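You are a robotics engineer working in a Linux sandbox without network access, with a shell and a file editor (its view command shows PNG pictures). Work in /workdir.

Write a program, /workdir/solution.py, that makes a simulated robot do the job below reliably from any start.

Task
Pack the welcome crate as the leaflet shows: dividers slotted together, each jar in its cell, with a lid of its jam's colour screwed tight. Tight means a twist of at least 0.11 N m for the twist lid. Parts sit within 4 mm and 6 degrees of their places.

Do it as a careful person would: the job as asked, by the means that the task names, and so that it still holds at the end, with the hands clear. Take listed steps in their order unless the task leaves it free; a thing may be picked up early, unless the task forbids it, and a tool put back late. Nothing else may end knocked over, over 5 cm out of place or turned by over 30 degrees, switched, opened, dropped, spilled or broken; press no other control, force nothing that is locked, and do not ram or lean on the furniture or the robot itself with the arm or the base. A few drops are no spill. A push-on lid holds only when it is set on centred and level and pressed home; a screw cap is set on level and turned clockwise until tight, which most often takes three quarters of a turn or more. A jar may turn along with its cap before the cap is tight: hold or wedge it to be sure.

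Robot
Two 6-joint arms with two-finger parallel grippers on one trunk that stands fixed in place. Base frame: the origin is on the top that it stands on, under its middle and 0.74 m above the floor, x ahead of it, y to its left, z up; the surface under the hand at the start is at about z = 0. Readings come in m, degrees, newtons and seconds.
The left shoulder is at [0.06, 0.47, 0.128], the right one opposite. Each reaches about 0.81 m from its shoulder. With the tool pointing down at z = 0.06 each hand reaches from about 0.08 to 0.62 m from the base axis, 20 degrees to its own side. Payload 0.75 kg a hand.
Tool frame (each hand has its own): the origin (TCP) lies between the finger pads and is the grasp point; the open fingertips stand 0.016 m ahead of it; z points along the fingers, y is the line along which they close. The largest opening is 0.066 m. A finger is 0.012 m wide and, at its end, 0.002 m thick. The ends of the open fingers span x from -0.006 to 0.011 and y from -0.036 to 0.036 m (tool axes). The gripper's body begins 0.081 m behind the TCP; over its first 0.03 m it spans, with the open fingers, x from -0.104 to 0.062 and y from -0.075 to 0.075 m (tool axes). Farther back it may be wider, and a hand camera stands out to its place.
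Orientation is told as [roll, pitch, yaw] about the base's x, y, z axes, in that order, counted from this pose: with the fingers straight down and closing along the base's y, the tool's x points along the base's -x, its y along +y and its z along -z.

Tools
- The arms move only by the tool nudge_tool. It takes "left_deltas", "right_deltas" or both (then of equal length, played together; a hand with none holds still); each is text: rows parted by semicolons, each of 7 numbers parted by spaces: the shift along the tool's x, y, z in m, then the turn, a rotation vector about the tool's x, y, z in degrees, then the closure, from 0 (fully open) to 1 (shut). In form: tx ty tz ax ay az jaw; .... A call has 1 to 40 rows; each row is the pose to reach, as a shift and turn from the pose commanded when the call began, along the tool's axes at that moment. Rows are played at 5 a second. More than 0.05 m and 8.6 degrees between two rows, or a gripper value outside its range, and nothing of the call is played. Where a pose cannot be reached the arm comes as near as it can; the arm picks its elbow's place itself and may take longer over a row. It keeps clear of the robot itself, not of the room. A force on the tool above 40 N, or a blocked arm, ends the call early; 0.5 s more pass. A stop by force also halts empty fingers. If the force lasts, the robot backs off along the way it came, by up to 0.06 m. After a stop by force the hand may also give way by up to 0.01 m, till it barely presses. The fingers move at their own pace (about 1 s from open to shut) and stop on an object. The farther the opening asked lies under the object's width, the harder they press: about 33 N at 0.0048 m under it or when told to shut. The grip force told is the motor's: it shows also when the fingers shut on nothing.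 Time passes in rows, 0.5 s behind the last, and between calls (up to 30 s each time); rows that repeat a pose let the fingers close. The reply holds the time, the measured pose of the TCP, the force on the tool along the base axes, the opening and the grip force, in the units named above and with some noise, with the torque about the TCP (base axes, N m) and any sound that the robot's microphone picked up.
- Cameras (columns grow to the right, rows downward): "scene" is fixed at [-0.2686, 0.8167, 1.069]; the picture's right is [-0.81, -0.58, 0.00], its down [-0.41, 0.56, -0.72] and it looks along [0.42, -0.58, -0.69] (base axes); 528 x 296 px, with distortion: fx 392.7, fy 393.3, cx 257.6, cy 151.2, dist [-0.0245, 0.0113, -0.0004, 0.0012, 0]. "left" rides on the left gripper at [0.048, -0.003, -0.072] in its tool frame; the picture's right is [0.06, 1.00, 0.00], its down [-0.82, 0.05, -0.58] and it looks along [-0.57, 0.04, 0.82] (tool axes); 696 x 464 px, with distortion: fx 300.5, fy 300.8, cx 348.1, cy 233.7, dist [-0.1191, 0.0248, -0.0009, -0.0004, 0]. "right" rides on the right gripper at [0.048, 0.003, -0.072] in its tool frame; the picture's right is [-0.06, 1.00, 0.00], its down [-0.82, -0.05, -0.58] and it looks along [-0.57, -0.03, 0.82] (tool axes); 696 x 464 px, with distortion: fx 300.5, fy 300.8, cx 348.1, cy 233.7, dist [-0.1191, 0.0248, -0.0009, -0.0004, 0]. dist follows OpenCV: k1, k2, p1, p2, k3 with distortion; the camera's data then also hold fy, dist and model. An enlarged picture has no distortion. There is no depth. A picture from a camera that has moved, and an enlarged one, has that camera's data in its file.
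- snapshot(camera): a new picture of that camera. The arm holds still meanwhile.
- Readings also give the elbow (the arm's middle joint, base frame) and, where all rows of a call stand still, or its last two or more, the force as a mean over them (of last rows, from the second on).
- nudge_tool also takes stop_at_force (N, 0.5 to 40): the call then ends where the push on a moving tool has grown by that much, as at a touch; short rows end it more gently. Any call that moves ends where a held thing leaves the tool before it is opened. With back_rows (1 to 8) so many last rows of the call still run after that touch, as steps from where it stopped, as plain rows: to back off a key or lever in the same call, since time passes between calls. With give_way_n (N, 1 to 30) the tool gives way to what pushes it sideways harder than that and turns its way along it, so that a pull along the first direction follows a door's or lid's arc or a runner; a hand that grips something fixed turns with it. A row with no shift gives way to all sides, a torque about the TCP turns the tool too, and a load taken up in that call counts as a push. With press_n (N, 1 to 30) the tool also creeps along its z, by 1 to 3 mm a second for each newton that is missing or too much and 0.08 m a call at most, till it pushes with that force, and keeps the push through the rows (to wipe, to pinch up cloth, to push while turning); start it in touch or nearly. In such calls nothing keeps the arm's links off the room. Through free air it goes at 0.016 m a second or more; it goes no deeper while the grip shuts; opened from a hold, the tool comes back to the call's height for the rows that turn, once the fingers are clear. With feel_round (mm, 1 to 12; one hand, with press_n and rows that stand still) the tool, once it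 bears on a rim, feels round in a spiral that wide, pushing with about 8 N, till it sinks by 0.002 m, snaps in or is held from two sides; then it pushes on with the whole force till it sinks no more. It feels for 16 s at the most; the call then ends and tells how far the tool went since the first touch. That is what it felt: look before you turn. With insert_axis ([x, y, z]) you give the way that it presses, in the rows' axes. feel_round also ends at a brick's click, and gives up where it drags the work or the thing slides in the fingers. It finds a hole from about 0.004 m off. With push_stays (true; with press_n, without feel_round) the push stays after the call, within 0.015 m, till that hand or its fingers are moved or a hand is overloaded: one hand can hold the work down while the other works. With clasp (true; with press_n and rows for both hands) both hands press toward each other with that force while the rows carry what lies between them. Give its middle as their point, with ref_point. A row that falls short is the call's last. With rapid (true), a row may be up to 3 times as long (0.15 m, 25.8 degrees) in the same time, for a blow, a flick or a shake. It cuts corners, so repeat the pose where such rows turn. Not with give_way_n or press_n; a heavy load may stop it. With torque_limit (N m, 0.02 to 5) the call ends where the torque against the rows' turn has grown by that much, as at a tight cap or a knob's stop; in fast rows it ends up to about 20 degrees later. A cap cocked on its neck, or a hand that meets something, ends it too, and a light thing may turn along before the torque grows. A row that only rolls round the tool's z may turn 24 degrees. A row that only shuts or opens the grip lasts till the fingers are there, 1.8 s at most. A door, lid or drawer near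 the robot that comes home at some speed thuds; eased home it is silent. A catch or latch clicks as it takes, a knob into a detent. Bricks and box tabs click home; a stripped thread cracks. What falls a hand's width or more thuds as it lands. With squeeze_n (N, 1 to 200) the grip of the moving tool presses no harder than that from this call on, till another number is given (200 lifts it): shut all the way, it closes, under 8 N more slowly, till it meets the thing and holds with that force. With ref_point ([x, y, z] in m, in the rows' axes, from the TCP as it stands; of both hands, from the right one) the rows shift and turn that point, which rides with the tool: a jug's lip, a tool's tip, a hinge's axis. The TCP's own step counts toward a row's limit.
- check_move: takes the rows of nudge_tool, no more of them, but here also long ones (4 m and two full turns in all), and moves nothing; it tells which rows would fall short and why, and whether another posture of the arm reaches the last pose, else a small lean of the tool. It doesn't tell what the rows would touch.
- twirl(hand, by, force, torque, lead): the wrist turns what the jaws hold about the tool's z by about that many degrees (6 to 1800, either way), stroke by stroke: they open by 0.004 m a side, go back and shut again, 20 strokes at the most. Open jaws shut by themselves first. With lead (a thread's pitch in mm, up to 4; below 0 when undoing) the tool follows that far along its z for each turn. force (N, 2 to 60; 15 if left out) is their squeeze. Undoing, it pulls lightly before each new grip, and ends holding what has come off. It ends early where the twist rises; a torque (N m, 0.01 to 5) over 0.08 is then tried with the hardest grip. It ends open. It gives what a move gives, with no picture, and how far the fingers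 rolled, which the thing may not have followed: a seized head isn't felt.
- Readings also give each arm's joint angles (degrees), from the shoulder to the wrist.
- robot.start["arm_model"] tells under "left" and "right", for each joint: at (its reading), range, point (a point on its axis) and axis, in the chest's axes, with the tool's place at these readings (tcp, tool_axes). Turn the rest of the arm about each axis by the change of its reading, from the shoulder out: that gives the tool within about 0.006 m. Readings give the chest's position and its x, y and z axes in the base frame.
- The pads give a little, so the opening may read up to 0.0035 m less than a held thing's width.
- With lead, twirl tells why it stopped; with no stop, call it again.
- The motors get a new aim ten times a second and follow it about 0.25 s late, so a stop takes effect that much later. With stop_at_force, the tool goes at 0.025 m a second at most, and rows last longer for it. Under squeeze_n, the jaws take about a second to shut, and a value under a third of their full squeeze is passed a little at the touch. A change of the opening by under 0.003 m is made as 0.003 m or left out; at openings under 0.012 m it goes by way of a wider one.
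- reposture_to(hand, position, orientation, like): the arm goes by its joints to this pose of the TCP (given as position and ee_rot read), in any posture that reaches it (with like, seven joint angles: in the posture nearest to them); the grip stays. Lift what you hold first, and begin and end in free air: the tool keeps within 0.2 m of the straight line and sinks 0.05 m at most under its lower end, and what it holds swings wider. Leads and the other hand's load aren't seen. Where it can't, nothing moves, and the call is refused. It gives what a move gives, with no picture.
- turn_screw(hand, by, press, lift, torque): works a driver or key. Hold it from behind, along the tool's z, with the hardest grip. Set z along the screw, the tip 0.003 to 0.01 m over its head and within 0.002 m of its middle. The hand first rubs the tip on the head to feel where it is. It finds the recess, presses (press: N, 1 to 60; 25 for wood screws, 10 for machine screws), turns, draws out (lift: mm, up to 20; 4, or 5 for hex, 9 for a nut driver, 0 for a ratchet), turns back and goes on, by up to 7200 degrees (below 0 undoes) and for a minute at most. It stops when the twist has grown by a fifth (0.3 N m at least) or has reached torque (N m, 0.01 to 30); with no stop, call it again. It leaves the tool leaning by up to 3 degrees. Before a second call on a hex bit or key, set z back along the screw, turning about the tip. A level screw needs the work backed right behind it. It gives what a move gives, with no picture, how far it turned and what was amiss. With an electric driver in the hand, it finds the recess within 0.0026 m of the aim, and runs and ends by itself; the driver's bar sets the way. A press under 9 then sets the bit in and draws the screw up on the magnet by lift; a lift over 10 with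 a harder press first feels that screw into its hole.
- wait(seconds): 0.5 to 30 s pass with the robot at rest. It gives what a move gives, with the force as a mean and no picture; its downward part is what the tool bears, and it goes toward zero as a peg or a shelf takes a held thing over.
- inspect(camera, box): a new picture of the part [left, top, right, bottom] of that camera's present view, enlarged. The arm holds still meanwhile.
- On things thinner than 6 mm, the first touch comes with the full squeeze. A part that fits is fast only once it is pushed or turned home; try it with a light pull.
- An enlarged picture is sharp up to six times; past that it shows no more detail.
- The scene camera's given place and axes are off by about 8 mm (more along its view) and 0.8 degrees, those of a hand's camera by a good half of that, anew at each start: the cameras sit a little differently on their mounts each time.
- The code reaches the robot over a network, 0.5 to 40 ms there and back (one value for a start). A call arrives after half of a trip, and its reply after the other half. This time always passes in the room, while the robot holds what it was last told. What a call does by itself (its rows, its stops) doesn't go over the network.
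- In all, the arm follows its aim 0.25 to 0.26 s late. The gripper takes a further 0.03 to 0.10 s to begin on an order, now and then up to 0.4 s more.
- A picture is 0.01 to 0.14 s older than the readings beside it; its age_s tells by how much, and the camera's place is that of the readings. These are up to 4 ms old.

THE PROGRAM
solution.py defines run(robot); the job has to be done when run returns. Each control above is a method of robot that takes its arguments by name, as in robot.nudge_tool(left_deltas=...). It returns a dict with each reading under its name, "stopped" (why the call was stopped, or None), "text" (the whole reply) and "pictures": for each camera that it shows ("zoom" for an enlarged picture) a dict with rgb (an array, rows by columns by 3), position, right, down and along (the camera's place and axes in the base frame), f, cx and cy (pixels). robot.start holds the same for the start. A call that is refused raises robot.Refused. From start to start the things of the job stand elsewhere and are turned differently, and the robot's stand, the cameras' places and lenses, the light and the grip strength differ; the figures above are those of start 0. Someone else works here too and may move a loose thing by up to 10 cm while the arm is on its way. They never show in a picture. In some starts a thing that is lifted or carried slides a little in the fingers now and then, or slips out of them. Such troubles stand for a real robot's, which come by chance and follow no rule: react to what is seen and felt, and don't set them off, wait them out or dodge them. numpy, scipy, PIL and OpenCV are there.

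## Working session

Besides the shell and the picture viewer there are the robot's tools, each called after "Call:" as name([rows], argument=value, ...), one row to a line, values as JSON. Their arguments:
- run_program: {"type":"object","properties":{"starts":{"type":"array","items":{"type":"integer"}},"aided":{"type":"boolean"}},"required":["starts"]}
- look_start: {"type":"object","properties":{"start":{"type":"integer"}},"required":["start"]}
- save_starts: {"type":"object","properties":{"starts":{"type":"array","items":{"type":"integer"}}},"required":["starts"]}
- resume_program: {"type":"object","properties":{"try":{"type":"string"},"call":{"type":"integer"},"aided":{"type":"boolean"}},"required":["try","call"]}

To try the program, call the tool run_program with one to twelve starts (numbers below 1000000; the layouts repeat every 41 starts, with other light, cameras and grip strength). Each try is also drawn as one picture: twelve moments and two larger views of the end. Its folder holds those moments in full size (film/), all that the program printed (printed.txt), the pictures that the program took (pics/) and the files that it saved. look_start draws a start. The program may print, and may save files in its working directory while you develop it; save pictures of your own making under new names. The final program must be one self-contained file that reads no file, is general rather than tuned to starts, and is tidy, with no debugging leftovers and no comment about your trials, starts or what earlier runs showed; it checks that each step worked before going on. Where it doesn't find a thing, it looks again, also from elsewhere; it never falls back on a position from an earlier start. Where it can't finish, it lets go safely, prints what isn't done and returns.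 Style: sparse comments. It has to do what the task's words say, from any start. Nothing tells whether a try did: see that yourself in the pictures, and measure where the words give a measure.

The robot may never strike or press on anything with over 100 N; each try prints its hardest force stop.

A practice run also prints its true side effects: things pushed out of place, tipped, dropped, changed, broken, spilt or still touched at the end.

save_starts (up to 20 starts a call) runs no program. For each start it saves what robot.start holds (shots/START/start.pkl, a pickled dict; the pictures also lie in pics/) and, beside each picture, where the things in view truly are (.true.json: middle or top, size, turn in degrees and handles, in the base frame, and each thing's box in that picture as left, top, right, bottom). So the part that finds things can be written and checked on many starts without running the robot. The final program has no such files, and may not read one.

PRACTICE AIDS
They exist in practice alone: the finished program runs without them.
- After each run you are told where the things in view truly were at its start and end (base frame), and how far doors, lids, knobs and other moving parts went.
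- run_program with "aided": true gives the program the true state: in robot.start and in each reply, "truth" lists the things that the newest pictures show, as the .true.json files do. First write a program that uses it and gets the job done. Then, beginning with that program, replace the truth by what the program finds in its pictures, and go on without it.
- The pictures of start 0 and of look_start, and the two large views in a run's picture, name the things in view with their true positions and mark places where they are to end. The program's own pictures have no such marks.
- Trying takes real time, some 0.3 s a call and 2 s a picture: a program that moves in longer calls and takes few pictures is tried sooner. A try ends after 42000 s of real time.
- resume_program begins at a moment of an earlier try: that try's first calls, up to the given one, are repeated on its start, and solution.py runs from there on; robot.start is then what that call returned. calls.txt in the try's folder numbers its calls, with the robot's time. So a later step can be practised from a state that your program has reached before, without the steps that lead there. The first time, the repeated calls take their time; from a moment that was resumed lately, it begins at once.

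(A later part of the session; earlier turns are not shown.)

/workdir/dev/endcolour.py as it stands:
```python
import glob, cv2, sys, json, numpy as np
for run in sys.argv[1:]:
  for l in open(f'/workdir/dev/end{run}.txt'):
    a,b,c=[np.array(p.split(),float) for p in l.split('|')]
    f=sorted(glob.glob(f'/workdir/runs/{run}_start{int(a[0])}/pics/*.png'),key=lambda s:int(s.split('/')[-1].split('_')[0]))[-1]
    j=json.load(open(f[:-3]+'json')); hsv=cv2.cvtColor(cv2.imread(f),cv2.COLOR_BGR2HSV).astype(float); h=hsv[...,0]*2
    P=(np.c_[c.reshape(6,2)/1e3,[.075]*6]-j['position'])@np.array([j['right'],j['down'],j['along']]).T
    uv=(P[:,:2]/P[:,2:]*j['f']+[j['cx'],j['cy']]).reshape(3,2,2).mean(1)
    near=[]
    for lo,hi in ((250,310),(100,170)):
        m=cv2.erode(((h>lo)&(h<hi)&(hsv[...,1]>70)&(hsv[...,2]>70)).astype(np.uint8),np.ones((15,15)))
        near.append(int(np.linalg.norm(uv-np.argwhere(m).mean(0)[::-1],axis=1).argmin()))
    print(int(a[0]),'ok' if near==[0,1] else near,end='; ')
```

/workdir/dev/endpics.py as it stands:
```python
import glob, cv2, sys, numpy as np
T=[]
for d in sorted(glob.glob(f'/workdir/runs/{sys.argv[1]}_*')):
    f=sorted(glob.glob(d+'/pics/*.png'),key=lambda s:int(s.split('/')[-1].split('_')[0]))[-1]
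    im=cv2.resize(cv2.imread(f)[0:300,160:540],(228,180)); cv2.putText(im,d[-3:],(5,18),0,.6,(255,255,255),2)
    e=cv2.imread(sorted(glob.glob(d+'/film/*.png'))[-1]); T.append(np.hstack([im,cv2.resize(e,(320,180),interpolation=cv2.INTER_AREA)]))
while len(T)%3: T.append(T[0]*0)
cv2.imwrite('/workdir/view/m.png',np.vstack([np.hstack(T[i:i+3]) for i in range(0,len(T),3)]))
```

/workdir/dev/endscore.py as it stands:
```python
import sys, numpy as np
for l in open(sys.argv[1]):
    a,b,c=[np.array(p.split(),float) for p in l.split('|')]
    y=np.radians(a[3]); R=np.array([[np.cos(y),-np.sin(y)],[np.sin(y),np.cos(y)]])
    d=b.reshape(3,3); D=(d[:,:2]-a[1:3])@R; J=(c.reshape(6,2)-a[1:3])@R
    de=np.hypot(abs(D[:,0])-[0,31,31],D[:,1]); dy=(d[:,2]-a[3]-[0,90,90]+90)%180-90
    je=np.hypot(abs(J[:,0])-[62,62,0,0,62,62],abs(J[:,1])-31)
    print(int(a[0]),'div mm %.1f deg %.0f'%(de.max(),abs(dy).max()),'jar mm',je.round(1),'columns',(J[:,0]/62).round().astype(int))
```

Call:
run_program(starts=[177,178,179,180,181,182,183,184,185], aided=false)

```text
start 177: the program ran to its end; ended at 1321 s after 986 calls; force stops 0; side effects: none; picture: runs/054_start177/film.png
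truly, at the start (base frame, m): welcome crate middle [0.34, -0.175, 0.023], turned 90.0 degrees; long divider middle [0.488, -0.362, 0.027], turned -61.0 degrees; short divider middle [0.418, -0.401, 0.027], turned -61.0 degrees; small damson jam jar middle [0.429, 0.273, 0.033], turned -156.0 degrees; small damson jam jar middle [0.261, 0.018, 0.033], turned 112.0 degrees; small gooseberry jam jar middle [0.209, 0.308, 0.033], turned -2.0 degrees; small gooseberry jam jar middle [0.152, 0.051, 0.033], turned 16.0 degrees; small marmalade jar middle [0.369, 0.439, 0.033], turned 89.0 degrees; small marmalade jar middle [0.323, 0.127, 0.033], turned -82.0 degrees; twist lid middle [0.066, -0.115, 0.006], turned 81.0 degrees; twist lid middle [0.238, -0.408, 0.006], turned -19.0 degrees; twist lid middle [0.589, -0.288, 0.006], turned 43.0 degrees; twist lid middle [0.077, -0.242, 0.006], turned -29.0 degrees; twist lid middle [0.197, -0.106, 0.006], turned -128.0 degrees; twist lid middle [0.485, 0.037, 0.006], turned 59.0 degrees; welcome crate leaflet middle [0.656, 0.028, 0.133], turned -87.0 degrees
truly, at the end (base frame, m): welcome crate middle [0.338, -0.176, 0.023], turned 90.0 degrees; long divider middle [0.338, -0.176, 0.025], turned 90.0 degrees; short divider middle [0.338, -0.145, 0.025], turned 0.0 degrees; short divider middle [0.338, -0.208, 0.025], turned -2.0 degrees; small damson jam jar middle [0.367, -0.115, 0.039], turned 118.0 degrees; small damson jam jar middle [0.306, -0.115, 0.039], turned 85.0 degrees; small gooseberry jam jar middle [0.305, -0.176, 0.039], turned -48.0 degrees; small gooseberry jam jar middle [0.37, -0.177, 0.039], turned -33.0 degrees; small marmalade jar middle [0.37, -0.238, 0.039], turned -5.0 degrees; small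 marmalade jar middle [0.308, -0.238, 0.039], turned -144.0 degrees; twist lid middle [0.306, -0.115, 0.069], turned 6.0 degrees; twist lid middle [0.367, -0.115, 0.069], turned -152.0 degrees; twist lid middle [0.37, -0.177, 0.069], turned -87.0 degrees; twist lid middle [0.305, -0.176, 0.069], turned 137.0 degrees; twist lid middle [0.308, -0.238, 0.069], turned 59.0 degrees; twist lid middle [0.37, -0.238, 0.069], turned -152.0 degrees
damson jar: the damson jar does not show where it was
The crate is packed.

start 178: the program ran to its end; ended at 1211 s after 921 calls; force stops 1, the hardest at 40 N; side effects: none; picture: runs/054_start178/film.png
truly, at the start (base frame, m): welcome crate middle [0.293, -0.031, 0.023], turned -82.0 degrees; long divider middle [0.416, -0.262, 0.027], turned -75.0 degrees; short divider middle [0.378, -0.273, 0.027], turned -75.0 degrees; short divider middle [0.339, -0.283, 0.027], turned -75.0 degrees; small damson jam jar middle [0.435, 0.05, 0.033], turned 91.0 degrees; small damson jam jar middle [0.427, 0.225, 0.033], turned 173.0 degrees; small gooseberry jam jar middle [0.285, 0.201, 0.033], turned -53.0 degrees; small gooseberry jam jar middle [0.178, 0.191, 0.033], turned 54.0 degrees; small marmalade jar middle [0.35, 0.375, 0.033], turned 143.0 degrees; small marmalade jar middle [0.107, 0.034, 0.033], turned -115.0 degrees; twist lid middle [0.132, -0.236, 0.006], turned 135.0 degrees; twist lid middle [0.61, -0.307, 0.006], turned -29.0 degrees; twist lid middle [0.159, -0.138, 0.006], turned 128.0 degrees; twist lid middle [0.218, -0.396, 0.006], turned 57.0 degrees; twist lid middle [0.231, -0.239, 0.006], turned -78.0 degrees; twist lid middle [0.339, -0.426, 0.006], turned 61.0 degrees
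truly, at the end (base frame, m): welcome crate middle [0.291, -0.033, 0.023], turned -82.0 degrees; long divider middle [0.29, -0.033, 0.025], turned -82.0 degrees; short divider middle [0.286, -0.003, 0.025], turned -173.0 degrees; short divider middle [0.294, -0.063, 0.025], turned -173.0 degrees; small damson jam jar middle [0.251, 0.026, 0.039], turned 61.0 degrees; small damson jam jar middle [0.312, 0.033, 0.039], turned 129.0 degrees; small gooseberry jam jar middle [0.321, -0.029, 0.039], turned 147.0 degrees; small gooseberry jam jar middle [0.259, -0.037, 0.039], turned -64.0 degrees; small marmalade jar middle [0.268, -0.098, 0.039], turned -81.0 degrees; small marmalade jar middle [0.33, -0.089, 0.039], turned -55.0 degrees; twist lid middle [0.251, 0.026, 0.069], turned -20.0 degrees; twist lid middle [0.312, 0.033, 0.069], turned -84.0 degrees; twist lid middle [0.321, -0.029, 0.069], turned -27.0 degrees; twist lid middle [0.259, -0.037, 0.069], turned -54.0 degrees; twist lid middle [0.268, -0.098, 0.069], turned 136.0 degrees; twist lid middle [0.33, -0.089, 0.069], turned -43.0 degrees
damson jar: the jar has been moved
The crate is packed.

start 179: the program ran to its end; ended at 1196 s after 925 calls; force stops 0; side effects: none; picture: runs/054_start179/film.png
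truly, at the start (base frame, m): welcome crate middle [0.355, 0.046, 0.023], turned -96.0 degrees; long divider middle [0.492, -0.283, 0.027], turned -74.0 degrees; short divider middle [0.453, -0.294, 0.027], turned -74.0 degrees; short divider middle [0.415, -0.305, 0.027], turned -74.0 degrees; small damson jam jar middle [0.16, 0.007, 0.033], turned 147.0 degrees; small damson jam jar middle [0.431, 0.208, 0.033], turned 60.0 degrees; small gooseberry jam jar middle [0.282, 0.202, 0.033], turned -163.0 degrees; small gooseberry jam jar middle [0.369, 0.456, 0.033], turned 53.0 degrees; small marmalade jar middle [0.482, 0.028, 0.033], turned 113.0 degrees; small marmalade jar middle [0.067, 0.281, 0.033], turned -12.0 degrees; twist lid middle [0.208, -0.333, 0.006], turned 97.0 degrees; twist lid middle [0.015, -0.148, 0.006], turned -97.0 degrees; twist lid middle [0.265, -0.263, 0.006], turned 3.0 degrees; twist lid middle [0.163, -0.105, 0.006], turned -83.0 degrees; twist lid middle [0.516, -0.131, 0.006], turned -145.0 degrees; twist lid middle [0.425, -0.125, 0.006], turned 29.0 degrees
truly, at the end (base frame, m): welcome crate middle [0.294, -0.035, 0.023], turned -141.0 degrees; long divider middle [0.294, -0.035, 0.025], turned -141.0 degrees; short divider middle [0.318, -0.016, 0.025], turned -51.0 degrees; short divider middle [0.27, -0.055, 0.025], turned -51.0 degrees; small damson jam jar middle [0.321, 0.029, 0.039], turned 128.0 degrees; small damson jam jar middle [0.361, -0.021, 0.039], turned 168.0 degrees; small gooseberry jam jar middle [0.276, -0.011, 0.039], turned 156.0 degrees; small gooseberry jam jar middle [0.312, -0.06, 0.039], turned 99.0 degrees; small marmalade jar middle [0.265, -0.099, 0.039], turned 79.0 degrees; small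 marmalade jar middle [0.227, -0.051, 0.039], turned 111.0 degrees; twist lid middle [0.361, -0.021, 0.069], turned -47.0 degrees; twist lid middle [0.321, 0.029, 0.069], turned 47.0 degrees; twist lid middle [0.276, -0.011, 0.069], turned -131.0 degrees; twist lid middle [0.312, -0.06, 0.069], turned 129.0 degrees; twist lid middle [0.265, -0.099, 0.069], turned 94.0 degrees; twist lid middle [0.227, -0.051, 0.069], turned -92.0 degrees
The crate is packed.

start 180: the program ran to its end; ended at 1190 s after 880 calls; force stops 0; side effects: none; picture: runs/054_start180/film.png
truly, at the start (base frame, m): welcome crate middle [0.326, 0.004, 0.023], turned -96.0 degrees; long divider middle [0.453, -0.253, 0.027], turned -82.0 degrees; short divider middle [0.413, -0.259, 0.027], turned -82.0 degrees; short divider middle [0.374, -0.264, 0.027], turned -82.0 degrees; small damson jam jar middle [0.116, 0.118, 0.033], turned 160.0 degrees; small damson jam jar middle [0.435, 0.444, 0.033], turned -37.0 degrees; small gooseberry jam jar middle [0.49, 0.349, 0.033], turned 138.0 degrees; small gooseberry jam jar middle [0.284, 0.229, 0.033], turned -66.0 degrees; small marmalade jar middle [0.123, 0.244, 0.033], turned -131.0 degrees; small marmalade jar middle [0.212, 0.355, 0.033], turned 9.0 degrees; twist lid middle [0.266, -0.177, 0.006], turned 28.0 degrees; twist lid middle [0.505, 0.065, 0.006], turned -29.0 degrees; twist lid middle [0.038, -0.148, 0.006], turned -23.0 degrees; twist lid middle [0.138, -0.044, 0.006], turned -23.0 degrees; twist lid middle [0.096, -0.284, 0.006], turned -87.0 degrees; twist lid middle [0.437, 0.211, 0.006], turned 104.0 degrees
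truly, at the end (base frame, m): welcome crate middle [0.323, 0.005, 0.023], turned -96.0 degrees; long divider middle [0.323, 0.005, 0.025], turned -96.0 degrees; short divider middle [0.32, -0.026, 0.025], turned 174.0 degrees; short divider middle [0.326, 0.035, 0.025], turned -6.0 degrees; small damson jam jar middle [0.348, -0.061, 0.039], turned 118.0 degrees; small damson jam jar middle [0.286, -0.056, 0.039], turned 74.0 degrees; small gooseberry jam jar middle [0.292, 0.006, 0.039], turned 65.0 degrees; small gooseberry jam jar middle [0.354, 0.001, 0.039], turned 124.0 degrees; small marmalade jar middle [0.359, 0.063, 0.039], turned -119.0 degrees; small marmalade jar middle [0.297, 0.071, 0.039], turned -33.0 degrees; twist lid middle [0.348, -0.061, 0.069], turned -121.0 degrees; twist lid middle [0.286, -0.056, 0.069], turned 132.0 degrees; twist lid middle [0.354, 0.001, 0.069], turned 169.0 degrees; twist lid middle [0.292, 0.006, 0.069], turned 167.0 degrees; twist lid middle [0.359, 0.063, 0.069], turned 144.0 degrees; twist lid middle [0.297, 0.071, 0.069], turned -84.0 degrees
The crate is packed.

start 181: the program ran to its end; ended at 1148 s after 861 calls; force stops 1, the hardest at 40 N; side effects: none; picture: runs/054_start181/film.png
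truly, at the start (base frame, m): welcome crate middle [0.274, -0.009, 0.023], turned 84.0 degrees; long divider middle [0.467, -0.348, 0.027], turned -51.0 degrees; short divider middle [0.436, -0.373, 0.027], turned -51.0 degrees; short divider middle [0.405, -0.398, 0.027], turned -51.0 degrees; small damson jam jar middle [0.115, -0.035, 0.033], turned 171.0 degrees; small damson jam jar middle [0.127, 0.047, 0.033], turned 165.0 degrees; small gooseberry jam jar middle [0.45, 0.195, 0.033], turned 19.0 degrees; small gooseberry jam jar middle [0.429, 0.316, 0.033], turned -154.0 degrees; small marmalade jar middle [0.313, 0.321, 0.033], turned -87.0 degrees; twist lid middle [0.329, -0.255, 0.006], turned -160.0 degrees; twist lid middle [0.686, -0.328, 0.006], turned 63.0 degrees; twist lid middle [0.124, -0.346, 0.006], turned -5.0 degrees; twist lid middle [0.361, -0.509, 0.006], turned 61.0 degrees; twist lid middle [0.411, -0.139, 0.006], turned 76.0 degrees; twist lid middle [0.422, -0.21, 0.006], turned -84.0 degrees; welcome crate leaflet middle [0.619, -0.027, 0.133], turned -94.0 degrees
truly, at the end (base frame, m): welcome crate middle [0.272, -0.011, 0.023], turned 84.0 degrees; long divider middle [0.271, -0.011, 0.025], turned 84.0 degrees; short divider middle [0.275, 0.019, 0.025], turned -7.0 degrees; short divider middle [0.268, -0.042, 0.025], turned -7.0 degrees; small damson jam jar middle [0.308, 0.049, 0.039], turned 150.0 degrees; small damson jam jar middle [0.248, 0.055, 0.039], turned 161.0 degrees; small gooseberry jam jar middle [0.24, -0.007, 0.039], turned -46.0 degrees; small gooseberry jam jar middle [0.301, -0.014, 0.039], turned 19.0 degrees; small marmalade jar middle [0.234, -0.068, 0.039], turned -137.0 degrees; small marmalade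 jar middle [0.295, -0.076, 0.039], turned -59.0 degrees; twist lid middle [0.248, 0.055, 0.069], turned 52.0 degrees; twist lid middle [0.308, 0.049, 0.069], turned -29.0 degrees; twist lid middle [0.24, -0.007, 0.069], turned -162.0 degrees; twist lid middle [0.301, -0.014, 0.069], turned -44.0 degrees; twist lid middle [0.295, -0.076, 0.069], turned -60.0 degrees; twist lid middle [0.234, -0.068, 0.069], turned 161.0 degrees
damson jar: the jar has been moved
The crate is packed.

start 182: the program ran to its end; ended at 1063 s after 814 calls; force stops 0; side effects: none; picture: runs/054_start182/film.png
truly, at the start (base frame, m): welcome crate middle [0.326, -0.096, 0.023], turned -85.0 degrees; long divider middle [0.563, -0.371, 0.027], turned -100.0 degrees; short divider middle [0.523, -0.364, 0.027], turned -100.0 degrees; short divider middle [0.484, -0.357, 0.027], turned -100.0 degrees; small damson jam jar middle [0.478, 0.057, 0.033], turned -93.0 degrees; small damson jam jar middle [0.424, 0.394, 0.033], turned -18.0 degrees; small gooseberry jam jar middle [0.399, 0.203, 0.033], turned 73.0 degrees; small marmalade jar middle [0.561, 0.298, 0.033], turned -134.0 degrees; small marmalade jar middle [0.094, 0.24, 0.033], turned 171.0 degrees; twist lid middle [0.093, -0.168, 0.006], turned 105.0 degrees; twist lid middle [0.186, -0.345, 0.006], turned 4.0 degrees; twist lid middle [0.198, -0.241, 0.006], turned -162.0 degrees; twist lid middle [0.256, -0.409, 0.006], turned 6.0 degrees; twist lid middle [0.407, -0.475, 0.006], turned 22.0 degrees; twist lid middle [0.252, 0.102, 0.006], turned 105.0 degrees; divider stand middle [0.523, -0.364, 0.01], turned -100.0 degrees
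truly, at the end (base frame, m): welcome crate middle [0.266, -0.042, 0.023], turned 4.0 degrees; long divider middle [0.265, -0.042, 0.025], turned -176.0 degrees; short divider middle [0.296, -0.04, 0.025], turned -85.0 degrees; short divider middle [0.234, -0.044, 0.025], turned -86.0 degrees; small damson jam jar middle [0.325, -0.006, 0.039], turned -117.0 degrees; small damson jam jar middle [0.331, -0.07, 0.039], turned 47.0 degrees; small gooseberry jam jar middle [0.27, -0.072, 0.039], turned 153.0 degrees; small gooseberry jam jar middle [0.263, -0.01, 0.039], turned 45.0 degrees; small marmalade jar middle [0.206, -0.077, 0.039], turned 158.0 degrees; small marmalade jar middle [0.201, -0.015, 0.039], turned 163.0 degrees; twist lid middle [0.331, -0.07, 0.069], turned -81.0 degrees; twist lid middle [0.325, -0.006, 0.069], turned -126.0 degrees; twist lid middle [0.263, -0.01, 0.069], turned 62.0 degrees; twist lid middle [0.27, -0.072, 0.069], turned -95.0 degrees; twist lid middle [0.206, -0.077, 0.069], turned -57.0 degrees; twist lid middle [0.201, -0.015, 0.069], turned -60.0 degrees
The crate is packed.

start 183: the program ran to its end; ended at 1233 s after 918 calls; force stops 0; side effects: none; picture: runs/054_start183/film.png
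truly, at the start (base frame, m): welcome crate middle [0.405, 0.021, 0.023], turned 109.0 degrees; long divider middle [0.419, -0.385, 0.027], turned -122.0 degrees; short divider middle [0.385, -0.364, 0.027], turned -122.0 degrees; short divider middle [0.351, -0.342, 0.027], turned -122.0 degrees; small damson jam jar middle [0.187, 0.146, 0.033], turned 30.0 degrees; small damson jam jar middle [0.275, 0.181, 0.033], turned 87.0 degrees; small gooseberry jam jar middle [0.438, 0.268, 0.033], turned -151.0 degrees; small gooseberry jam jar middle [0.421, 0.368, 0.033], turned 45.0 degrees; small marmalade jar middle [0.217, 0.343, 0.033], turned -95.0 degrees; small marmalade jar middle [0.356, 0.229, 0.033], turned -170.0 degrees; twist lid middle [0.108, 0.02, 0.006], turned -100.0 degrees; twist lid middle [0.195, -0.285, 0.006], turned -94.0 degrees; twist lid middle [0.185, -0.375, 0.006], turned -163.0 degrees; twist lid middle [0.38, -0.221, 0.006], turned 178.0 degrees; twist lid middle [0.273, -0.139, 0.006], turned -77.0 degrees; twist lid middle [0.634, -0.236, 0.006], turned 83.0 degrees
truly, at the end (base frame, m): welcome crate middle [0.234, 0.009, 0.023], turned 109.0 degrees; long divider middle [0.233, 0.009, 0.025], turned -71.0 degrees; short divider middle [0.223, 0.038, 0.025], turned 19.0 degrees; short divider middle [0.243, -0.02, 0.025], turned -160.0 degrees; small damson jam jar middle [0.184, 0.056, 0.039], turned -10.0 degrees; small damson jam jar middle [0.243, 0.077, 0.039], turned 32.0 degrees; small gooseberry jam jar middle [0.261, 0.02, 0.039], turned 139.0 degrees; small gooseberry jam jar middle [0.205, -0.003, 0.039], turned -40.0 degrees; small marmalade jar middle [0.284, -0.039, 0.039], turned 76.0 degrees; small marmalade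 jar middle [0.224, -0.059, 0.039], turned -111.0 degrees; twist lid middle [0.243, 0.077, 0.069], turned 11.0 degrees; twist lid middle [0.184, 0.056, 0.069], turned 119.0 degrees; twist lid middle [0.261, 0.02, 0.069], turned 66.0 degrees; twist lid middle [0.205, -0.003, 0.069], turned 54.0 degrees; twist lid middle [0.284, -0.039, 0.069], turned 89.0 degrees; twist lid middle [0.224, -0.059, 0.069], turned -24.0 degrees
The crate is packed.

start 184: the program ran to its end; ended at 1352 s after 953 calls; force stops 1, the hardest at 40 N; side effects: none; picture: runs/054_start184/film.png
truly, at the start (base frame, m): welcome crate middle [0.417, 0.074, 0.023], turned 54.0 degrees; long divider middle [0.574, -0.241, 0.027], turned -109.0 degrees; short divider middle [0.536, -0.228, 0.027], turned -109.0 degrees; short divider middle [0.498, -0.215, 0.027], turned -109.0 degrees; small damson jam jar middle [0.443, 0.249, 0.033], turned -90.0 degrees; small damson jam jar middle [0.184, 0.145, 0.033], turned 93.0 degrees; small gooseberry jam jar middle [0.175, 0.359, 0.033], turned 67.0 degrees; small gooseberry jam jar middle [0.396, 0.459, 0.033], turned 126.0 degrees; small marmalade jar middle [0.341, 0.248, 0.033], turned -20.0 degrees; small marmalade jar middle [0.255, 0.265, 0.033], turned -113.0 degrees; twist lid middle [0.498, -0.406, 0.006], turned 155.0 degrees; twist lid middle [0.449, -0.103, 0.006], turned -97.0 degrees; twist lid middle [0.289, -0.357, 0.006], turned 142.0 degrees; twist lid middle [0.321, -0.195, 0.006], turned -164.0 degrees; twist lid middle [0.165, -0.042, 0.006], turned 89.0 degrees; twist lid middle [0.25, -0.072, 0.006], turned -153.0 degrees
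truly, at the end (base frame, m): welcome crate middle [0.315, 0.015, 0.023], turned 127.0 degrees; long divider middle [0.315, 0.015, 0.025], turned 126.0 degrees; short divider middle [0.333, -0.01, 0.025], turned -143.0 degrees; short divider middle [0.297, 0.04, 0.025], turned 37.0 degrees; small damson jam jar middle [0.376, -0.016, 0.039], turned -130.0 degrees; small damson jam jar middle [0.326, -0.055, 0.039], turned 63.0 degrees; small gooseberry jam jar middle [0.339, 0.033, 0.039], turned 47.0 degrees; small gooseberry jam jar middle [0.289, -0.004, 0.039], turned 45.0 degrees; small marmalade jar middle [0.252, 0.047, 0.039], turned -62.0 degrees; small marmalade jar middle [0.303, 0.084, 0.039], turned -130.0 degrees; twist lid middle [0.326, -0.055, 0.069], turned 67.0 degrees; twist lid middle [0.376, -0.016, 0.069], turned 115.0 degrees; twist lid middle [0.339, 0.033, 0.069], turned 66.0 degrees; twist lid middle [0.289, -0.004, 0.069], turned 62.0 degrees; twist lid middle [0.252, 0.047, 0.069], turned -43.0 degrees; twist lid middle [0.303, 0.084, 0.069], turned -27.0 degrees
The crate is packed.

start 185: the program ran to its end; ended at 1245 s after 920 calls; force stops 0; side effects: none; picture: runs/054_start185/film.png
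truly, at the start (base frame, m): welcome crate middle [0.197, -0.046, 0.023], turned -12.0 degrees; long divider middle [0.525, -0.284, 0.027], turned -64.0 degrees; short divider middle [0.489, -0.302, 0.027], turned -64.0 degrees; short divider middle [0.453, -0.32, 0.027], turned -64.0 degrees; small damson jam jar middle [0.216, 0.138, 0.033], turned 139.0 degrees; small damson jam jar middle [0.319, 0.105, 0.033], turned 1.0 degrees; small gooseberry jam jar middle [0.083, 0.268, 0.033], turned -68.0 degrees; small gooseberry jam jar middle [0.266, 0.468, 0.033], turned 31.0 degrees; small marmalade jar middle [0.088, 0.139, 0.033], turned -68.0 degrees; small marmalade jar middle [0.277, 0.311, 0.033], turned 74.0 degrees; twist lid middle [0.187, -0.278, 0.006], turned 101.0 degrees; twist lid middle [0.315, -0.356, 0.006], turned 94.0 degrees; twist lid middle [0.404, -0.142, 0.006], turned 122.0 degrees; twist lid middle [0.266, -0.205, 0.006], turned -126.0 degrees; twist lid middle [0.188, -0.386, 0.006], turned -168.0 degrees; twist lid middle [0.048, -0.314, 0.006], turned 131.0 degrees
truly, at the end (base frame, m): welcome crate middle [0.252, -0.038, 0.023], turned -13.0 degrees; long divider middle [0.252, -0.039, 0.025], turned -13.0 degrees; short divider middle [0.222, -0.032, 0.025], turned 76.0 degrees; short divider middle [0.281, -0.046, 0.025], turned 77.0 degrees; small damson jam jar middle [0.186, -0.055, 0.039], turned 7.0 degrees; small damson jam jar middle [0.197, 0.005, 0.039], turned -32.0 degrees; small gooseberry jam jar middle [0.245, -0.07, 0.039], turned 90.0 degrees; small gooseberry jam jar middle [0.258, -0.009, 0.039], turned -62.0 degrees; small marmalade jar middle [0.304, -0.084, 0.039], turned -64.0 degrees; small marmalade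 jar middle [0.32, -0.023, 0.039], turned 145.0 degrees; twist lid middle [0.186, -0.055, 0.069], turned -42.0 degrees; twist lid middle [0.197, 0.005, 0.069], turned -4.0 degrees; twist lid middle [0.258, -0.009, 0.069], turned -15.0 degrees; twist lid middle [0.245, -0.07, 0.069], turned 79.0 degrees; twist lid middle [0.32, -0.023, 0.069], turned 50.0 degrees; twist lid middle [0.304, -0.084, 0.069], turned -57.0 degrees
short divider: the divider did not go home
gooseberry jar: the gooseberry jar does not show where it was
The crate is packed.
```

```bash
cd /workdir && cat > dev/end054.txt <<'E'
177 338 -176 90 | 338 -176 90 338 -145 0 338 -208 -2 | 367 -115 306 -115 305 -176 370 -177 370 -238 308 -238
178 291 -33 -82 | 290 -33 -82 286 -3 -173 294 -63 -173 | 251 26 312 33 321 -29 259 -37 268 -98 330 -89
179 294 -35 -141 | 294 -35 -141 318 -16 -51 270 -55 -51 | 321 29 361 -21 276 -11 312 -60 265 -99 227 -51
180 323 5 -96 | 323 5 -96 320 -26 174 326 35 -6 | 348 -61 286 -56 292 6 354 1 359 63 297 71
181 272 -11 84 | 271 -11 84 275 19 -7 268 -42 -7 | 308 49 248 55 240 -7 301 -14 234 -68 295 -76
182 266 -42 4 | 265 -42 -176 296 -40 -85 234 -44 -86 | 325 -6 331 -70 270 -72 263 -10 206 -77 201 -15
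183 234 9 109 | 233 9 -71 223 38 19 243 -20 -160 | 184 56 243 77 261 20 205 -3 284 -39 224 -59
184 315 15 127 | 315 15 126 333 -10 -143 297 40 37 | 376 -16 326 -55 339 33 289 -4 252 47 303 84
185 252 -38 -13 | 252 -39 -13 222 -32 76 281 -46 77 | 186 -55 197 5 245 -70 258 -9 304 -84 320 -23
E
python dev/endscore.py dev/end054.txt; python dev/endcolour.py 054; python dev/endpics.py 054; echo
cmp solution.py bak/052/solution.py && echo same; ls -d runs/05[4-9]* | tail -3
```

```text
177 div mm 1.0 deg 2 jar mm [2.2 1.4 2.  1.4 1.  1. ] columns [ 1  1  0  0 -1 -1]
178 div mm 1.5 deg 1 jar mm [2.  1.1 0.8 1.3 1.2 1.1] columns [-1 -1  0  0  1  1]
179 div mm 0.5 deg 0 jar mm [1.9 1.2 1.5 1.8 0.9 1.3] columns [-1 -1  0  0  1  1]
180 div mm 0.9 deg 0 jar mm [1.3 2.6 2.2 0.8 1.4 2. ] columns [ 1  1  0  0 -1 -1]
181 div mm 1.0 deg 1 jar mm [2.1 1.2 1.4 1.8 1.6 1.4] columns [ 1  1  0  0 -1 -1]
182 div mm 1.1 deg 1 jar mm [1.  1.7 2.1 1.4 0.4 1.1] columns [ 1  1  0  0 -1 -1]
183 div mm 1.1 deg 1 jar mm [1.6 0.7 2.5 1.9 0.7 1.1] columns [ 1  1  0  0 -1 -1]
184 div mm 0.7 deg 1 jar mm [1.1 2.4 1.  1.3 1.5 1. ] columns [-1 -1  0  0  1  1]
185 div mm 1.6 deg 1 jar mm [1.6 1.9 1.8 1.5 2.3 1.4] columns [-1 -1  0  0  1  1]
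177 ok; 178 ok; 179 ok; 180 ok; 181 ok; 182 ok; 183 ok; 184 ok; 185 ok; 
same
runs/054_start183
runs/054_start184
runs/054_start185
```

View /workdir/view/m.png

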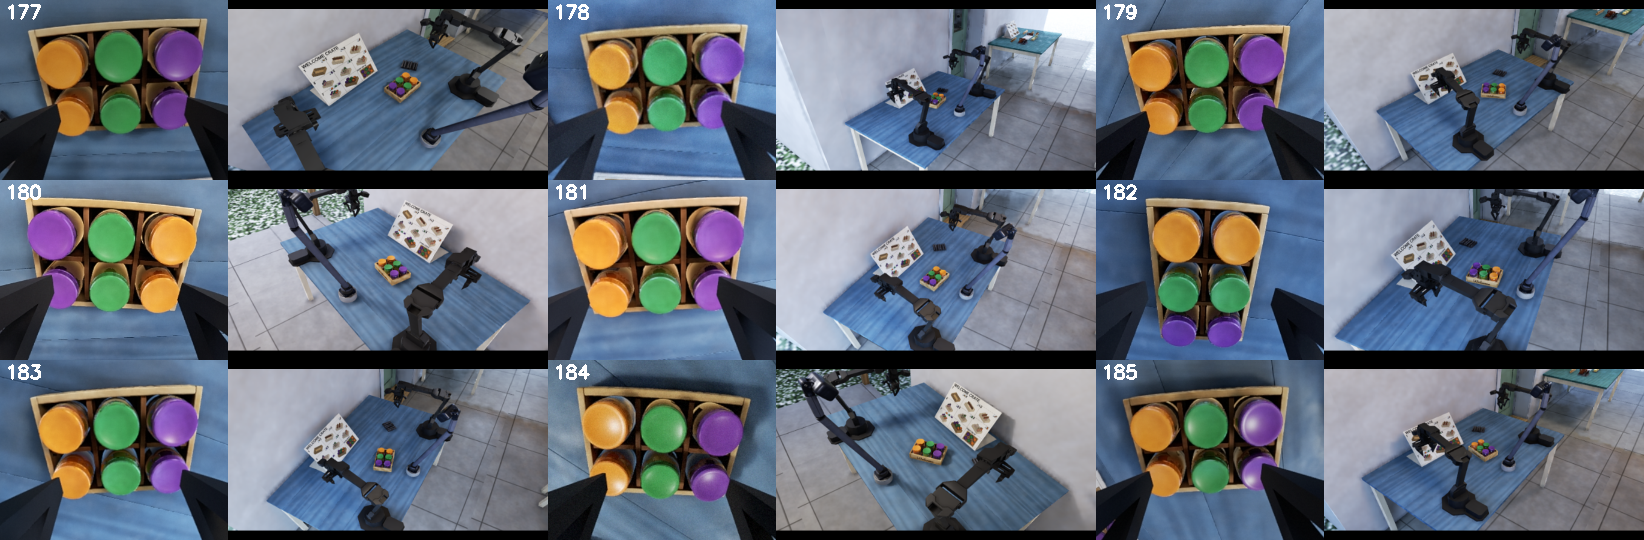

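Call:
run_program(starts=[186,187,188,189,190,191,192,193], aided=false)

```text
start 186: the program ran to its end; ended at 1131 s after 855 calls; force stops 0; side effects: none; picture: runs/055_start186/film.png
truly, at the start (base frame, m): welcome crate middle [0.183, 0.023, 0.023], turned -49.0 degrees; long divider middle [0.524, -0.251, 0.027], turned -81.0 degrees; short divider middle [0.484, -0.258, 0.027], turned -81.0 degrees; short divider middle [0.445, -0.264, 0.027], turned -81.0 degrees; small damson jam jar middle [0.403, 0.112, 0.033], turned -146.0 degrees; small damson jam jar middle [0.526, 0.453, 0.033], turned -84.0 degrees; small gooseberry jam jar middle [0.492, 0.22, 0.033], turned -23.0 degrees; small gooseberry jam jar middle [0.176, 0.238, 0.033], turned 98.0 degrees; small marmalade jar middle [0.262, 0.247, 0.033], turned 114.0 degrees; small marmalade jar middle [0.432, 0.32, 0.033], turned -51.0 degrees; twist lid middle [0.038, -0.312, 0.006], turned 91.0 degrees; twist lid middle [0.044, -0.169, 0.006], turned -168.0 degrees; twist lid middle [0.168, -0.323, 0.006], turned 165.0 degrees; twist lid middle [0.308, -0.256, 0.006], turned -48.0 degrees; twist lid middle [0.203, -0.174, 0.006], turned 117.0 degrees; twist lid middle [0.416, -0.053, 0.006], turned 120.0 degrees
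truly, at the end (base frame, m): welcome crate middle [0.248, -0.007, 0.023], turned -50.0 degrees; long divider middle [0.248, -0.007, 0.025], turned -50.0 degrees; short divider middle [0.228, 0.016, 0.025], turned -140.0 degrees; short divider middle [0.268, -0.031, 0.025], turned -140.0 degrees; small damson jam jar middle [0.183, 0.018, 0.039], turned 151.0 degrees; small damson jam jar middle [0.232, 0.059, 0.039], turned -176.0 degrees; small gooseberry jam jar middle [0.272, 0.014, 0.039], turned -90.0 degrees; small gooseberry jam jar middle [0.223, -0.028, 0.039], turned 60.0 degrees; small marmalade jar middle [0.264, -0.075, 0.039], turned -143.0 degrees; small marmalade jar middle [0.311, -0.036, 0.039], turned 51.0 degrees; twist lid middle [0.183, 0.018, 0.069], turned -94.0 degrees; twist lid middle [0.232, 0.059, 0.069], turned 13.0 degrees; twist lid middle [0.223, -0.028, 0.069], turned 26.0 degrees; twist lid middle [0.272, 0.014, 0.069], turned 164.0 degrees; twist lid middle [0.311, -0.036, 0.069], turned -34.0 degrees; twist lid middle [0.264, -0.075, 0.069], turned 3.0 degrees
The crate is packed.

start 187: the program ran to its end; ended at 1200 s after 909 calls; force stops 2, the hardest at 40 N; side effects: none; picture: runs/055_start187/film.png
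truly, at the start (base frame, m): welcome crate middle [0.36, -0.057, 0.023], turned 42.0 degrees; long divider middle [0.529, -0.466, 0.027], turned -113.0 degrees; short divider middle [0.492, -0.451, 0.027], turned -113.0 degrees; short divider middle [0.455, -0.435, 0.027], turned -113.0 degrees; small damson jam jar middle [0.105, -0.237, 0.033], turned 16.0 degrees; small damson jam jar middle [0.158, 0.048, 0.033], turned 117.0 degrees; small gooseberry jam jar middle [0.175, -0.037, 0.033], turned 116.0 degrees; small gooseberry jam jar middle [0.14, 0.182, 0.033], turned 35.0 degrees; small marmalade jar middle [0.47, 0.125, 0.033], turned 19.0 degrees; small marmalade jar middle [0.256, 0.202, 0.033], turned -21.0 degrees; twist lid middle [0.374, -0.487, 0.006], turned 143.0 degrees; twist lid middle [0.243, -0.376, 0.006], turned 74.0 degrees; twist lid middle [0.128, -0.595, 0.006], turned 101.0 degrees; twist lid middle [0.391, -0.229, 0.006], turned -9.0 degrees; twist lid middle [0.265, -0.484, 0.006], turned 83.0 degrees; twist lid middle [0.364, -0.312, 0.006], turned 82.0 degrees
truly, at the end (base frame, m): welcome crate middle [0.317, -0.049, 0.023], turned -3.0 degrees; long divider middle [0.317, -0.049, 0.025], turned 177.0 degrees; short divider middle [0.348, -0.051, 0.025], turned -93.0 degrees; short divider middle [0.286, -0.047, 0.025], turned -92.0 degrees; small damson jam jar middle [0.383, -0.021, 0.039], turned 85.0 degrees; small damson jam jar middle [0.378, -0.084, 0.039], turned 86.0 degrees; small gooseberry jam jar middle [0.315, -0.082, 0.039], turned 85.0 degrees; small gooseberry jam jar middle [0.318, -0.018, 0.039], turned -83.0 degrees; small marmalade jar middle [0.254, -0.077, 0.039], turned -29.0 degrees; small marmalade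 jar middle [0.256, -0.014, 0.039], turned -53.0 degrees; twist lid middle [0.383, -0.021, 0.069], turned 28.0 degrees; twist lid middle [0.378, -0.084, 0.069], turned -58.0 degrees; twist lid middle [0.315, -0.082, 0.069], turned 62.0 degrees; twist lid middle [0.318, -0.018, 0.069], turned -126.0 degrees; twist lid middle [0.254, -0.077, 0.069], turned -4.0 degrees; twist lid middle [0.256, -0.014, 0.069], turned -44.0 degrees
damson jar: the damson jar does not show where it was
gooseberry lid: the lid did not go onto the neck
The crate is packed.

start 188: the program ran to its end; ended at 1271 s after 938 calls; force stops 2, the hardest at 40 N; side effects: none; picture: runs/055_start188/film.png
truly, at the start (base frame, m): welcome crate middle [0.167, 0.181, 0.023], turned -178.0 degrees; long divider middle [0.562, -0.119, 0.027], turned -82.0 degrees; short divider middle [0.522, -0.125, 0.027], turned -82.0 degrees; short divider middle [0.483, -0.13, 0.027], turned -82.0 degrees; small damson jam jar middle [0.319, 0.616, 0.033], turned -85.0 degrees; small damson jam jar middle [0.361, 0.519, 0.033], turned -152.0 degrees; small gooseberry jam jar middle [0.398, 0.385, 0.033], turned 85.0 degrees; small gooseberry jam jar middle [0.207, 0.574, 0.033], turned -133.0 degrees; small marmalade jar middle [0.459, 0.522, 0.033], turned 163.0 degrees; small marmalade jar middle [0.399, 0.264, 0.033], turned -25.0 degrees; twist lid middle [0.152, -0.267, 0.006], turned -160.0 degrees; twist lid middle [0.457, 0.033, 0.006], turned 135.0 degrees; twist lid middle [0.225, 0.055, 0.006], turned -176.0 degrees; twist lid middle [0.449, -0.236, 0.006], turned -107.0 degrees; twist lid middle [0.342, 0.164, 0.006], turned 126.0 degrees; twist lid middle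 [0.246, -0.168, 0.006], turned 17.0 degrees
truly, at the end (base frame, m): welcome crate middle [0.256, -0.012, 0.023], turned -163.0 degrees; long divider middle [0.256, -0.012, 0.025], turned -163.0 degrees; short divider middle [0.285, -0.003, 0.025], turned -72.0 degrees; short divider middle [0.226, -0.022, 0.025], turned -73.0 degrees; small damson jam jar middle [0.305, 0.037, 0.039], turned 168.0 degrees; small damson jam jar middle [0.325, -0.025, 0.039], turned -117.0 degrees; small gooseberry jam jar middle [0.245, 0.019, 0.039], turned 3.0 degrees; small gooseberry jam jar middle [0.264, -0.041, 0.039], turned -9.0 degrees; small marmalade jar middle [0.204, -0.061, 0.039], turned -51.0 degrees; small marmalade jar middle [0.188, 0.001, 0.039], turned -93.0 degrees; twist lid middle [0.325, -0.025, 0.069], turned 23.0 degrees; twist lid middle [0.305, 0.037, 0.069], turned -172.0 degrees; twist lid middle [0.245, 0.019, 0.069], turned 15.0 degrees; twist lid middle [0.264, -0.041, 0.069], turned 136.0 degrees; twist lid middle [0.188, 0.001, 0.069], turned -67.0 degrees; twist lid middle [0.204, -0.061, 0.069], turned -116.0 degrees
The crate is packed.

start 189: the program ran to its end; ended at 1193 s after 899 calls; force stops 1, the hardest at 40 N; side effects: none; picture: runs/055_start189/film.png
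truly, at the start (base frame, m): welcome crate middle [0.323, 0.046, 0.023], turned -169.0 degrees; long divider middle [0.522, -0.258, 0.027], turned -102.0 degrees; short divider middle [0.483, -0.249, 0.027], turned -102.0 degrees; short divider middle [0.444, -0.241, 0.027], turned -102.0 degrees; small damson jam jar middle [0.248, 0.192, 0.033], turned -40.0 degrees; small damson jam jar middle [-0.035, 0.311, 0.033], turned -180.0 degrees; small gooseberry jam jar middle [-0.003, 0.23, 0.033], turned -120.0 degrees; small gooseberry jam jar middle [0.336, 0.277, 0.033], turned -88.0 degrees; small marmalade jar middle [0.344, 0.185, 0.033], turned -12.0 degrees; small marmalade jar middle [0.15, 0.078, 0.033], turned -17.0 degrees; twist lid middle [0.151, -0.091, 0.006], turned -99.0 degrees; twist lid middle [0.111, -0.202, 0.006], turned -65.0 degrees; twist lid middle [0.304, -0.224, 0.006], turned 83.0 degrees; twist lid middle [0.169, -0.304, 0.006], turned 69.0 degrees; twist lid middle [0.228, -0.175, 0.006], turned 65.0 degrees; twist lid middle [0.089, 0.18, 0.006], turned 126.0 degrees
truly, at the end (base frame, m): welcome crate middle [0.32, -0.014, 0.023], turned -168.0 degrees; long divider middle [0.32, -0.013, 0.025], turned -168.0 degrees; short divider middle [0.35, -0.007, 0.025], turned -77.0 degrees; short divider middle [0.29, -0.02, 0.025], turned -79.0 degrees; small damson jam jar middle [0.375, 0.029, 0.039], turned -149.0 degrees; small damson jam jar middle [0.385, -0.031, 0.039], turned 97.0 degrees; small gooseberry jam jar middle [0.313, 0.017, 0.039], turned -87.0 degrees; small gooseberry jam jar middle [0.326, -0.045, 0.039], turned 70.0 degrees; small marmalade jar middle [0.264, -0.055, 0.039], turned 95.0 degrees; small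 marmalade jar middle [0.252, 0.004, 0.039], turned -7.0 degrees; twist lid middle [0.375, 0.029, 0.069], turned 135.0 degrees; twist lid middle [0.385, -0.031, 0.069], turned 116.0 degrees; twist lid middle [0.326, -0.045, 0.069], turned -44.0 degrees; twist lid middle [0.313, 0.017, 0.069], turned -82.0 degrees; twist lid middle [0.264, -0.055, 0.069], turned -77.0 degrees; twist lid middle [0.252, 0.004, 0.069], turned 7.0 degrees
long divider: the crate has been moved
The crate is packed.

start 190: the program ran to its end; ended at 1236 s after 931 calls; force stops 0; side effects: none; picture: runs/055_start190/film.png
truly, at the start (base frame, m): welcome crate middle [0.31, 0.048, 0.023], turned -88.0 degrees; long divider middle [0.501, -0.257, 0.027], turned -84.0 degrees; short divider middle [0.461, -0.261, 0.027], turned -84.0 degrees; short divider middle [0.422, -0.265, 0.027], turned -84.0 degrees; small damson jam jar middle [0.176, 0.044, 0.033], turned -151.0 degrees; small damson jam jar middle [0.378, 0.255, 0.033], turned -43.0 degrees; small gooseberry jam jar middle [0.473, 0.267, 0.033], turned -111.0 degrees; small gooseberry jam jar middle [0.494, 0.161, 0.033], turned 127.0 degrees; small marmalade jar middle [0.303, 0.441, 0.033], turned 50.0 degrees; small marmalade jar middle [0.09, 0.34, 0.033], turned -91.0 degrees; twist lid middle [0.333, -0.348, 0.006], turned -89.0 degrees; twist lid middle [0.301, -0.13, 0.006], turned 74.0 degrees; twist lid middle [0.579, -0.222, 0.006], turned 32.0 degrees; twist lid middle [0.18, -0.359, 0.006], turned 165.0 degrees; twist lid middle [0.444, -0.026, 0.006], turned 114.0 degrees; twist lid middle [0.425, -0.128, 0.006], turned 162.0 degrees
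truly, at the end (base frame, m): welcome crate middle [0.26, -0.041, 0.023], turned -117.0 degrees; long divider middle [0.26, -0.041, 0.025], turned -118.0 degrees; short divider middle [0.274, -0.014, 0.025], turned -27.0 degrees; short divider middle [0.246, -0.069, 0.025], turned -28.0 degrees; small damson jam jar middle [0.26, 0.027, 0.039], turned -163.0 degrees; small damson jam jar middle [0.315, 0.0, 0.039], turned -91.0 degrees; small gooseberry jam jar middle [0.287, -0.055, 0.039], turned -17.0 degrees; small gooseberry jam jar middle [0.232, -0.027, 0.039], turned 73.0 degrees; small marmalade jar middle [0.258, -0.112, 0.039], turned 128.0 degrees; small marmalade jar middle [0.205, -0.08, 0.039], turned 41.0 degrees; twist lid middle [0.315, 0.0, 0.069], turned 144.0 degrees; twist lid middle [0.26, 0.027, 0.069], turned -85.0 degrees; twist lid middle [0.232, -0.027, 0.069], turned 10.0 degrees; twist lid middle [0.287, -0.055, 0.069], turned 21.0 degrees; twist lid middle [0.258, -0.112, 0.069], turned -20.0 degrees; twist lid middle [0.205, -0.08, 0.069], turned 29.0 degrees
The crate is packed.

start 191: the program ran to its end; ended at 1169 s after 866 calls; force stops 0; side effects: none; picture: runs/055_start191/film.png
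truly, at the start (base frame, m): welcome crate middle [0.383, -0.029, 0.023], turned -29.0 degrees; long divider middle [0.48, -0.302, 0.027], turned -97.0 degrees; short divider middle [0.44, -0.297, 0.027], turned -97.0 degrees; short divider middle [0.401, -0.292, 0.027], turned -97.0 degrees; small damson jam jar middle [0.161, 0.096, 0.033], turned 155.0 degrees; small damson jam jar middle [0.407, 0.223, 0.033], turned 145.0 degrees; small gooseberry jam jar middle [0.542, 0.365, 0.033], turned -50.0 degrees; small gooseberry jam jar middle [0.349, 0.126, 0.033], turned 176.0 degrees; small marmalade jar middle [0.177, 0.34, 0.033], turned 155.0 degrees; small marmalade jar middle [0.245, 0.222, 0.033], turned 134.0 degrees; twist lid middle [0.099, -0.098, 0.006], turned -108.0 degrees; twist lid middle [0.394, -0.412, 0.006], turned 11.0 degrees; twist lid middle [0.21, -0.169, 0.006], turned 105.0 degrees; twist lid middle [0.079, -0.187, 0.006], turned -95.0 degrees; twist lid middle [0.312, -0.24, 0.006], turned 62.0 degrees; twist lid middle [0.214, -0.01, 0.006], turned 101.0 degrees
truly, at the end (base frame, m): welcome crate middle [0.318, -0.029, 0.023], turned -103.0 degrees; long divider middle [0.318, -0.029, 0.025], turned -103.0 degrees; short divider middle [0.311, -0.059, 0.025], turned 166.0 degrees; short divider middle [0.324, 0.001, 0.025], turned -13.0 degrees; small damson jam jar middle [0.335, -0.097, 0.039], turned 106.0 degrees; small damson jam jar middle [0.273, -0.081, 0.039], turned -107.0 degrees; small gooseberry jam jar middle [0.286, -0.023, 0.039], turned -137.0 degrees; small gooseberry jam jar middle [0.347, -0.037, 0.039], turned 142.0 degrees; small marmalade jar middle [0.3, 0.039, 0.039], turned 133.0 degrees; small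 marmalade jar middle [0.36, 0.026, 0.039], turned 1.0 degrees; twist lid middle [0.273, -0.081, 0.069], turned 88.0 degrees; twist lid middle [0.335, -0.097, 0.069], turned -93.0 degrees; twist lid middle [0.286, -0.023, 0.069], turned -59.0 degrees; twist lid middle [0.347, -0.037, 0.069], turned 86.0 degrees; twist lid middle [0.36, 0.026, 0.069], turned -56.0 degrees; twist lid middle [0.3, 0.039, 0.069], turned -90.0 degrees
The crate is packed.

start 192: the program ran to its end; ended at 1213 s after 934 calls; force stops 0; side effects: none; picture: runs/055_start192/film.png
truly, at the start (base frame, m): welcome crate middle [0.198, -0.127, 0.023], turned 17.0 degrees; long divider middle [0.465, -0.444, 0.027], turned -121.0 degrees; short divider middle [0.43, -0.423, 0.027], turned -121.0 degrees; short divider middle [0.396, -0.402, 0.027], turned -121.0 degrees; small damson jam jar middle [0.251, 0.014, 0.033], turned -79.0 degrees; small damson jam jar middle [0.374, -0.117, 0.033], turned -159.0 degrees; small gooseberry jam jar middle [0.549, 0.223, 0.033], turned 38.0 degrees; small gooseberry jam jar middle [0.226, 0.35, 0.033], turned -91.0 degrees; small marmalade jar middle [0.171, 0.141, 0.033], turned 90.0 degrees; small marmalade jar middle [0.393, 0.006, 0.033], turned 114.0 degrees; twist lid middle [0.224, -0.51, 0.006], turned 68.0 degrees; twist lid middle [0.357, -0.554, 0.006], turned 115.0 degrees; twist lid middle [0.284, -0.275, 0.006], turned 114.0 degrees; twist lid middle [0.208, -0.32, 0.006], turned -167.0 degrees; twist lid middle [0.15, 0.037, 0.006], turned 119.0 degrees; twist lid middle [0.089, -0.299, 0.006], turned -94.0 degrees
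truly, at the end (base frame, m): welcome crate middle [0.199, -0.122, 0.023], turned 16.0 degrees; long divider middle [0.199, -0.122, 0.025], turned 16.0 degrees; short divider middle [0.228, -0.113, 0.025], turned -74.0 degrees; short divider middle [0.169, -0.131, 0.025], turned -73.0 degrees; small damson jam jar middle [0.267, -0.134, 0.039], turned -107.0 degrees; small damson jam jar middle [0.25, -0.075, 0.039], turned -161.0 degrees; small gooseberry jam jar middle [0.19, -0.092, 0.039], turned -18.0 degrees; small gooseberry jam jar middle [0.206, -0.15, 0.039], turned 68.0 degrees; small marmalade jar middle [0.13, -0.11, 0.039], turned 55.0 degrees; small marmalade jar middle [0.149, -0.168, 0.039], turned 122.0 degrees; twist lid middle [0.267, -0.134, 0.069], turned -6.0 degrees; twist lid middle [0.25, -0.075, 0.069], turned 36.0 degrees; twist lid middle [0.206, -0.15, 0.069], turned -9.0 degrees; twist lid middle [0.19, -0.092, 0.069], turned 75.0 degrees; twist lid middle [0.149, -0.168, 0.069], turned -34.0 degrees; twist lid middle [0.13, -0.11, 0.069], turned 18.0 degrees
long divider: it slipped out of the fingers
damson jar: it slipped out of the fingers
The crate is packed.

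start 193: the program ran to its end; ended at 1057 s after 796 calls; force stops 0; side effects: none; picture: runs/055_start193/film.png
truly, at the start (base frame, m): welcome crate middle [0.314, 0.141, 0.023], turned 171.0 degrees; long divider middle [0.451, -0.102, 0.027], turned -75.0 degrees; short divider middle [0.413, -0.113, 0.027], turned -75.0 degrees; short divider middle [0.374, -0.124, 0.027], turned -75.0 degrees; small damson jam jar middle [0.447, 0.509, 0.033], turned 134.0 degrees; small damson jam jar middle [0.405, 0.279, 0.033], turned 152.0 degrees; small gooseberry jam jar middle [0.286, 0.376, 0.033], turned 158.0 degrees; small gooseberry jam jar middle [0.429, 0.372, 0.033], turned -166.0 degrees; small marmalade jar middle [0.261, 0.585, 0.033], turned 35.0 degrees; twist lid middle [0.077, -0.186, 0.006], turned -91.0 degrees; twist lid middle [0.463, 0.082, 0.006], turned 94.0 degrees; twist lid middle [0.563, -0.13, 0.006], turned 150.0 degrees; twist lid middle [0.176, -0.101, 0.006], turned 141.0 degrees; twist lid middle [0.263, -0.076, 0.006], turned 7.0 degrees; twist lid middle [0.373, -0.317, 0.006], turned 56.0 degrees; divider stand middle [0.413, -0.113, 0.01], turned -75.0 degrees
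truly, at the end (base frame, m): 
gooseberry lid: it slipped out of the fingers
gooseberry lid: the lid did not go onto the neck
gooseberry lid: the lid did not go onto the neck
gooseberry lid: the lid did not go onto the neck
gooseberry lid: the lid did not go onto the neck
gooseberry lid: the lid did not go onto the neck
gooseberry lid: the lid did not go onto the neck
gooseberry lid: the lid did not go onto the neck
gooseberry lid: the lid did not go onto the neck
gooseberry lid: the lid did not go onto the neck
Not done: gooseberry lid, gooseberry lid, marmalade lid, marmalade lid, centring the jars
```

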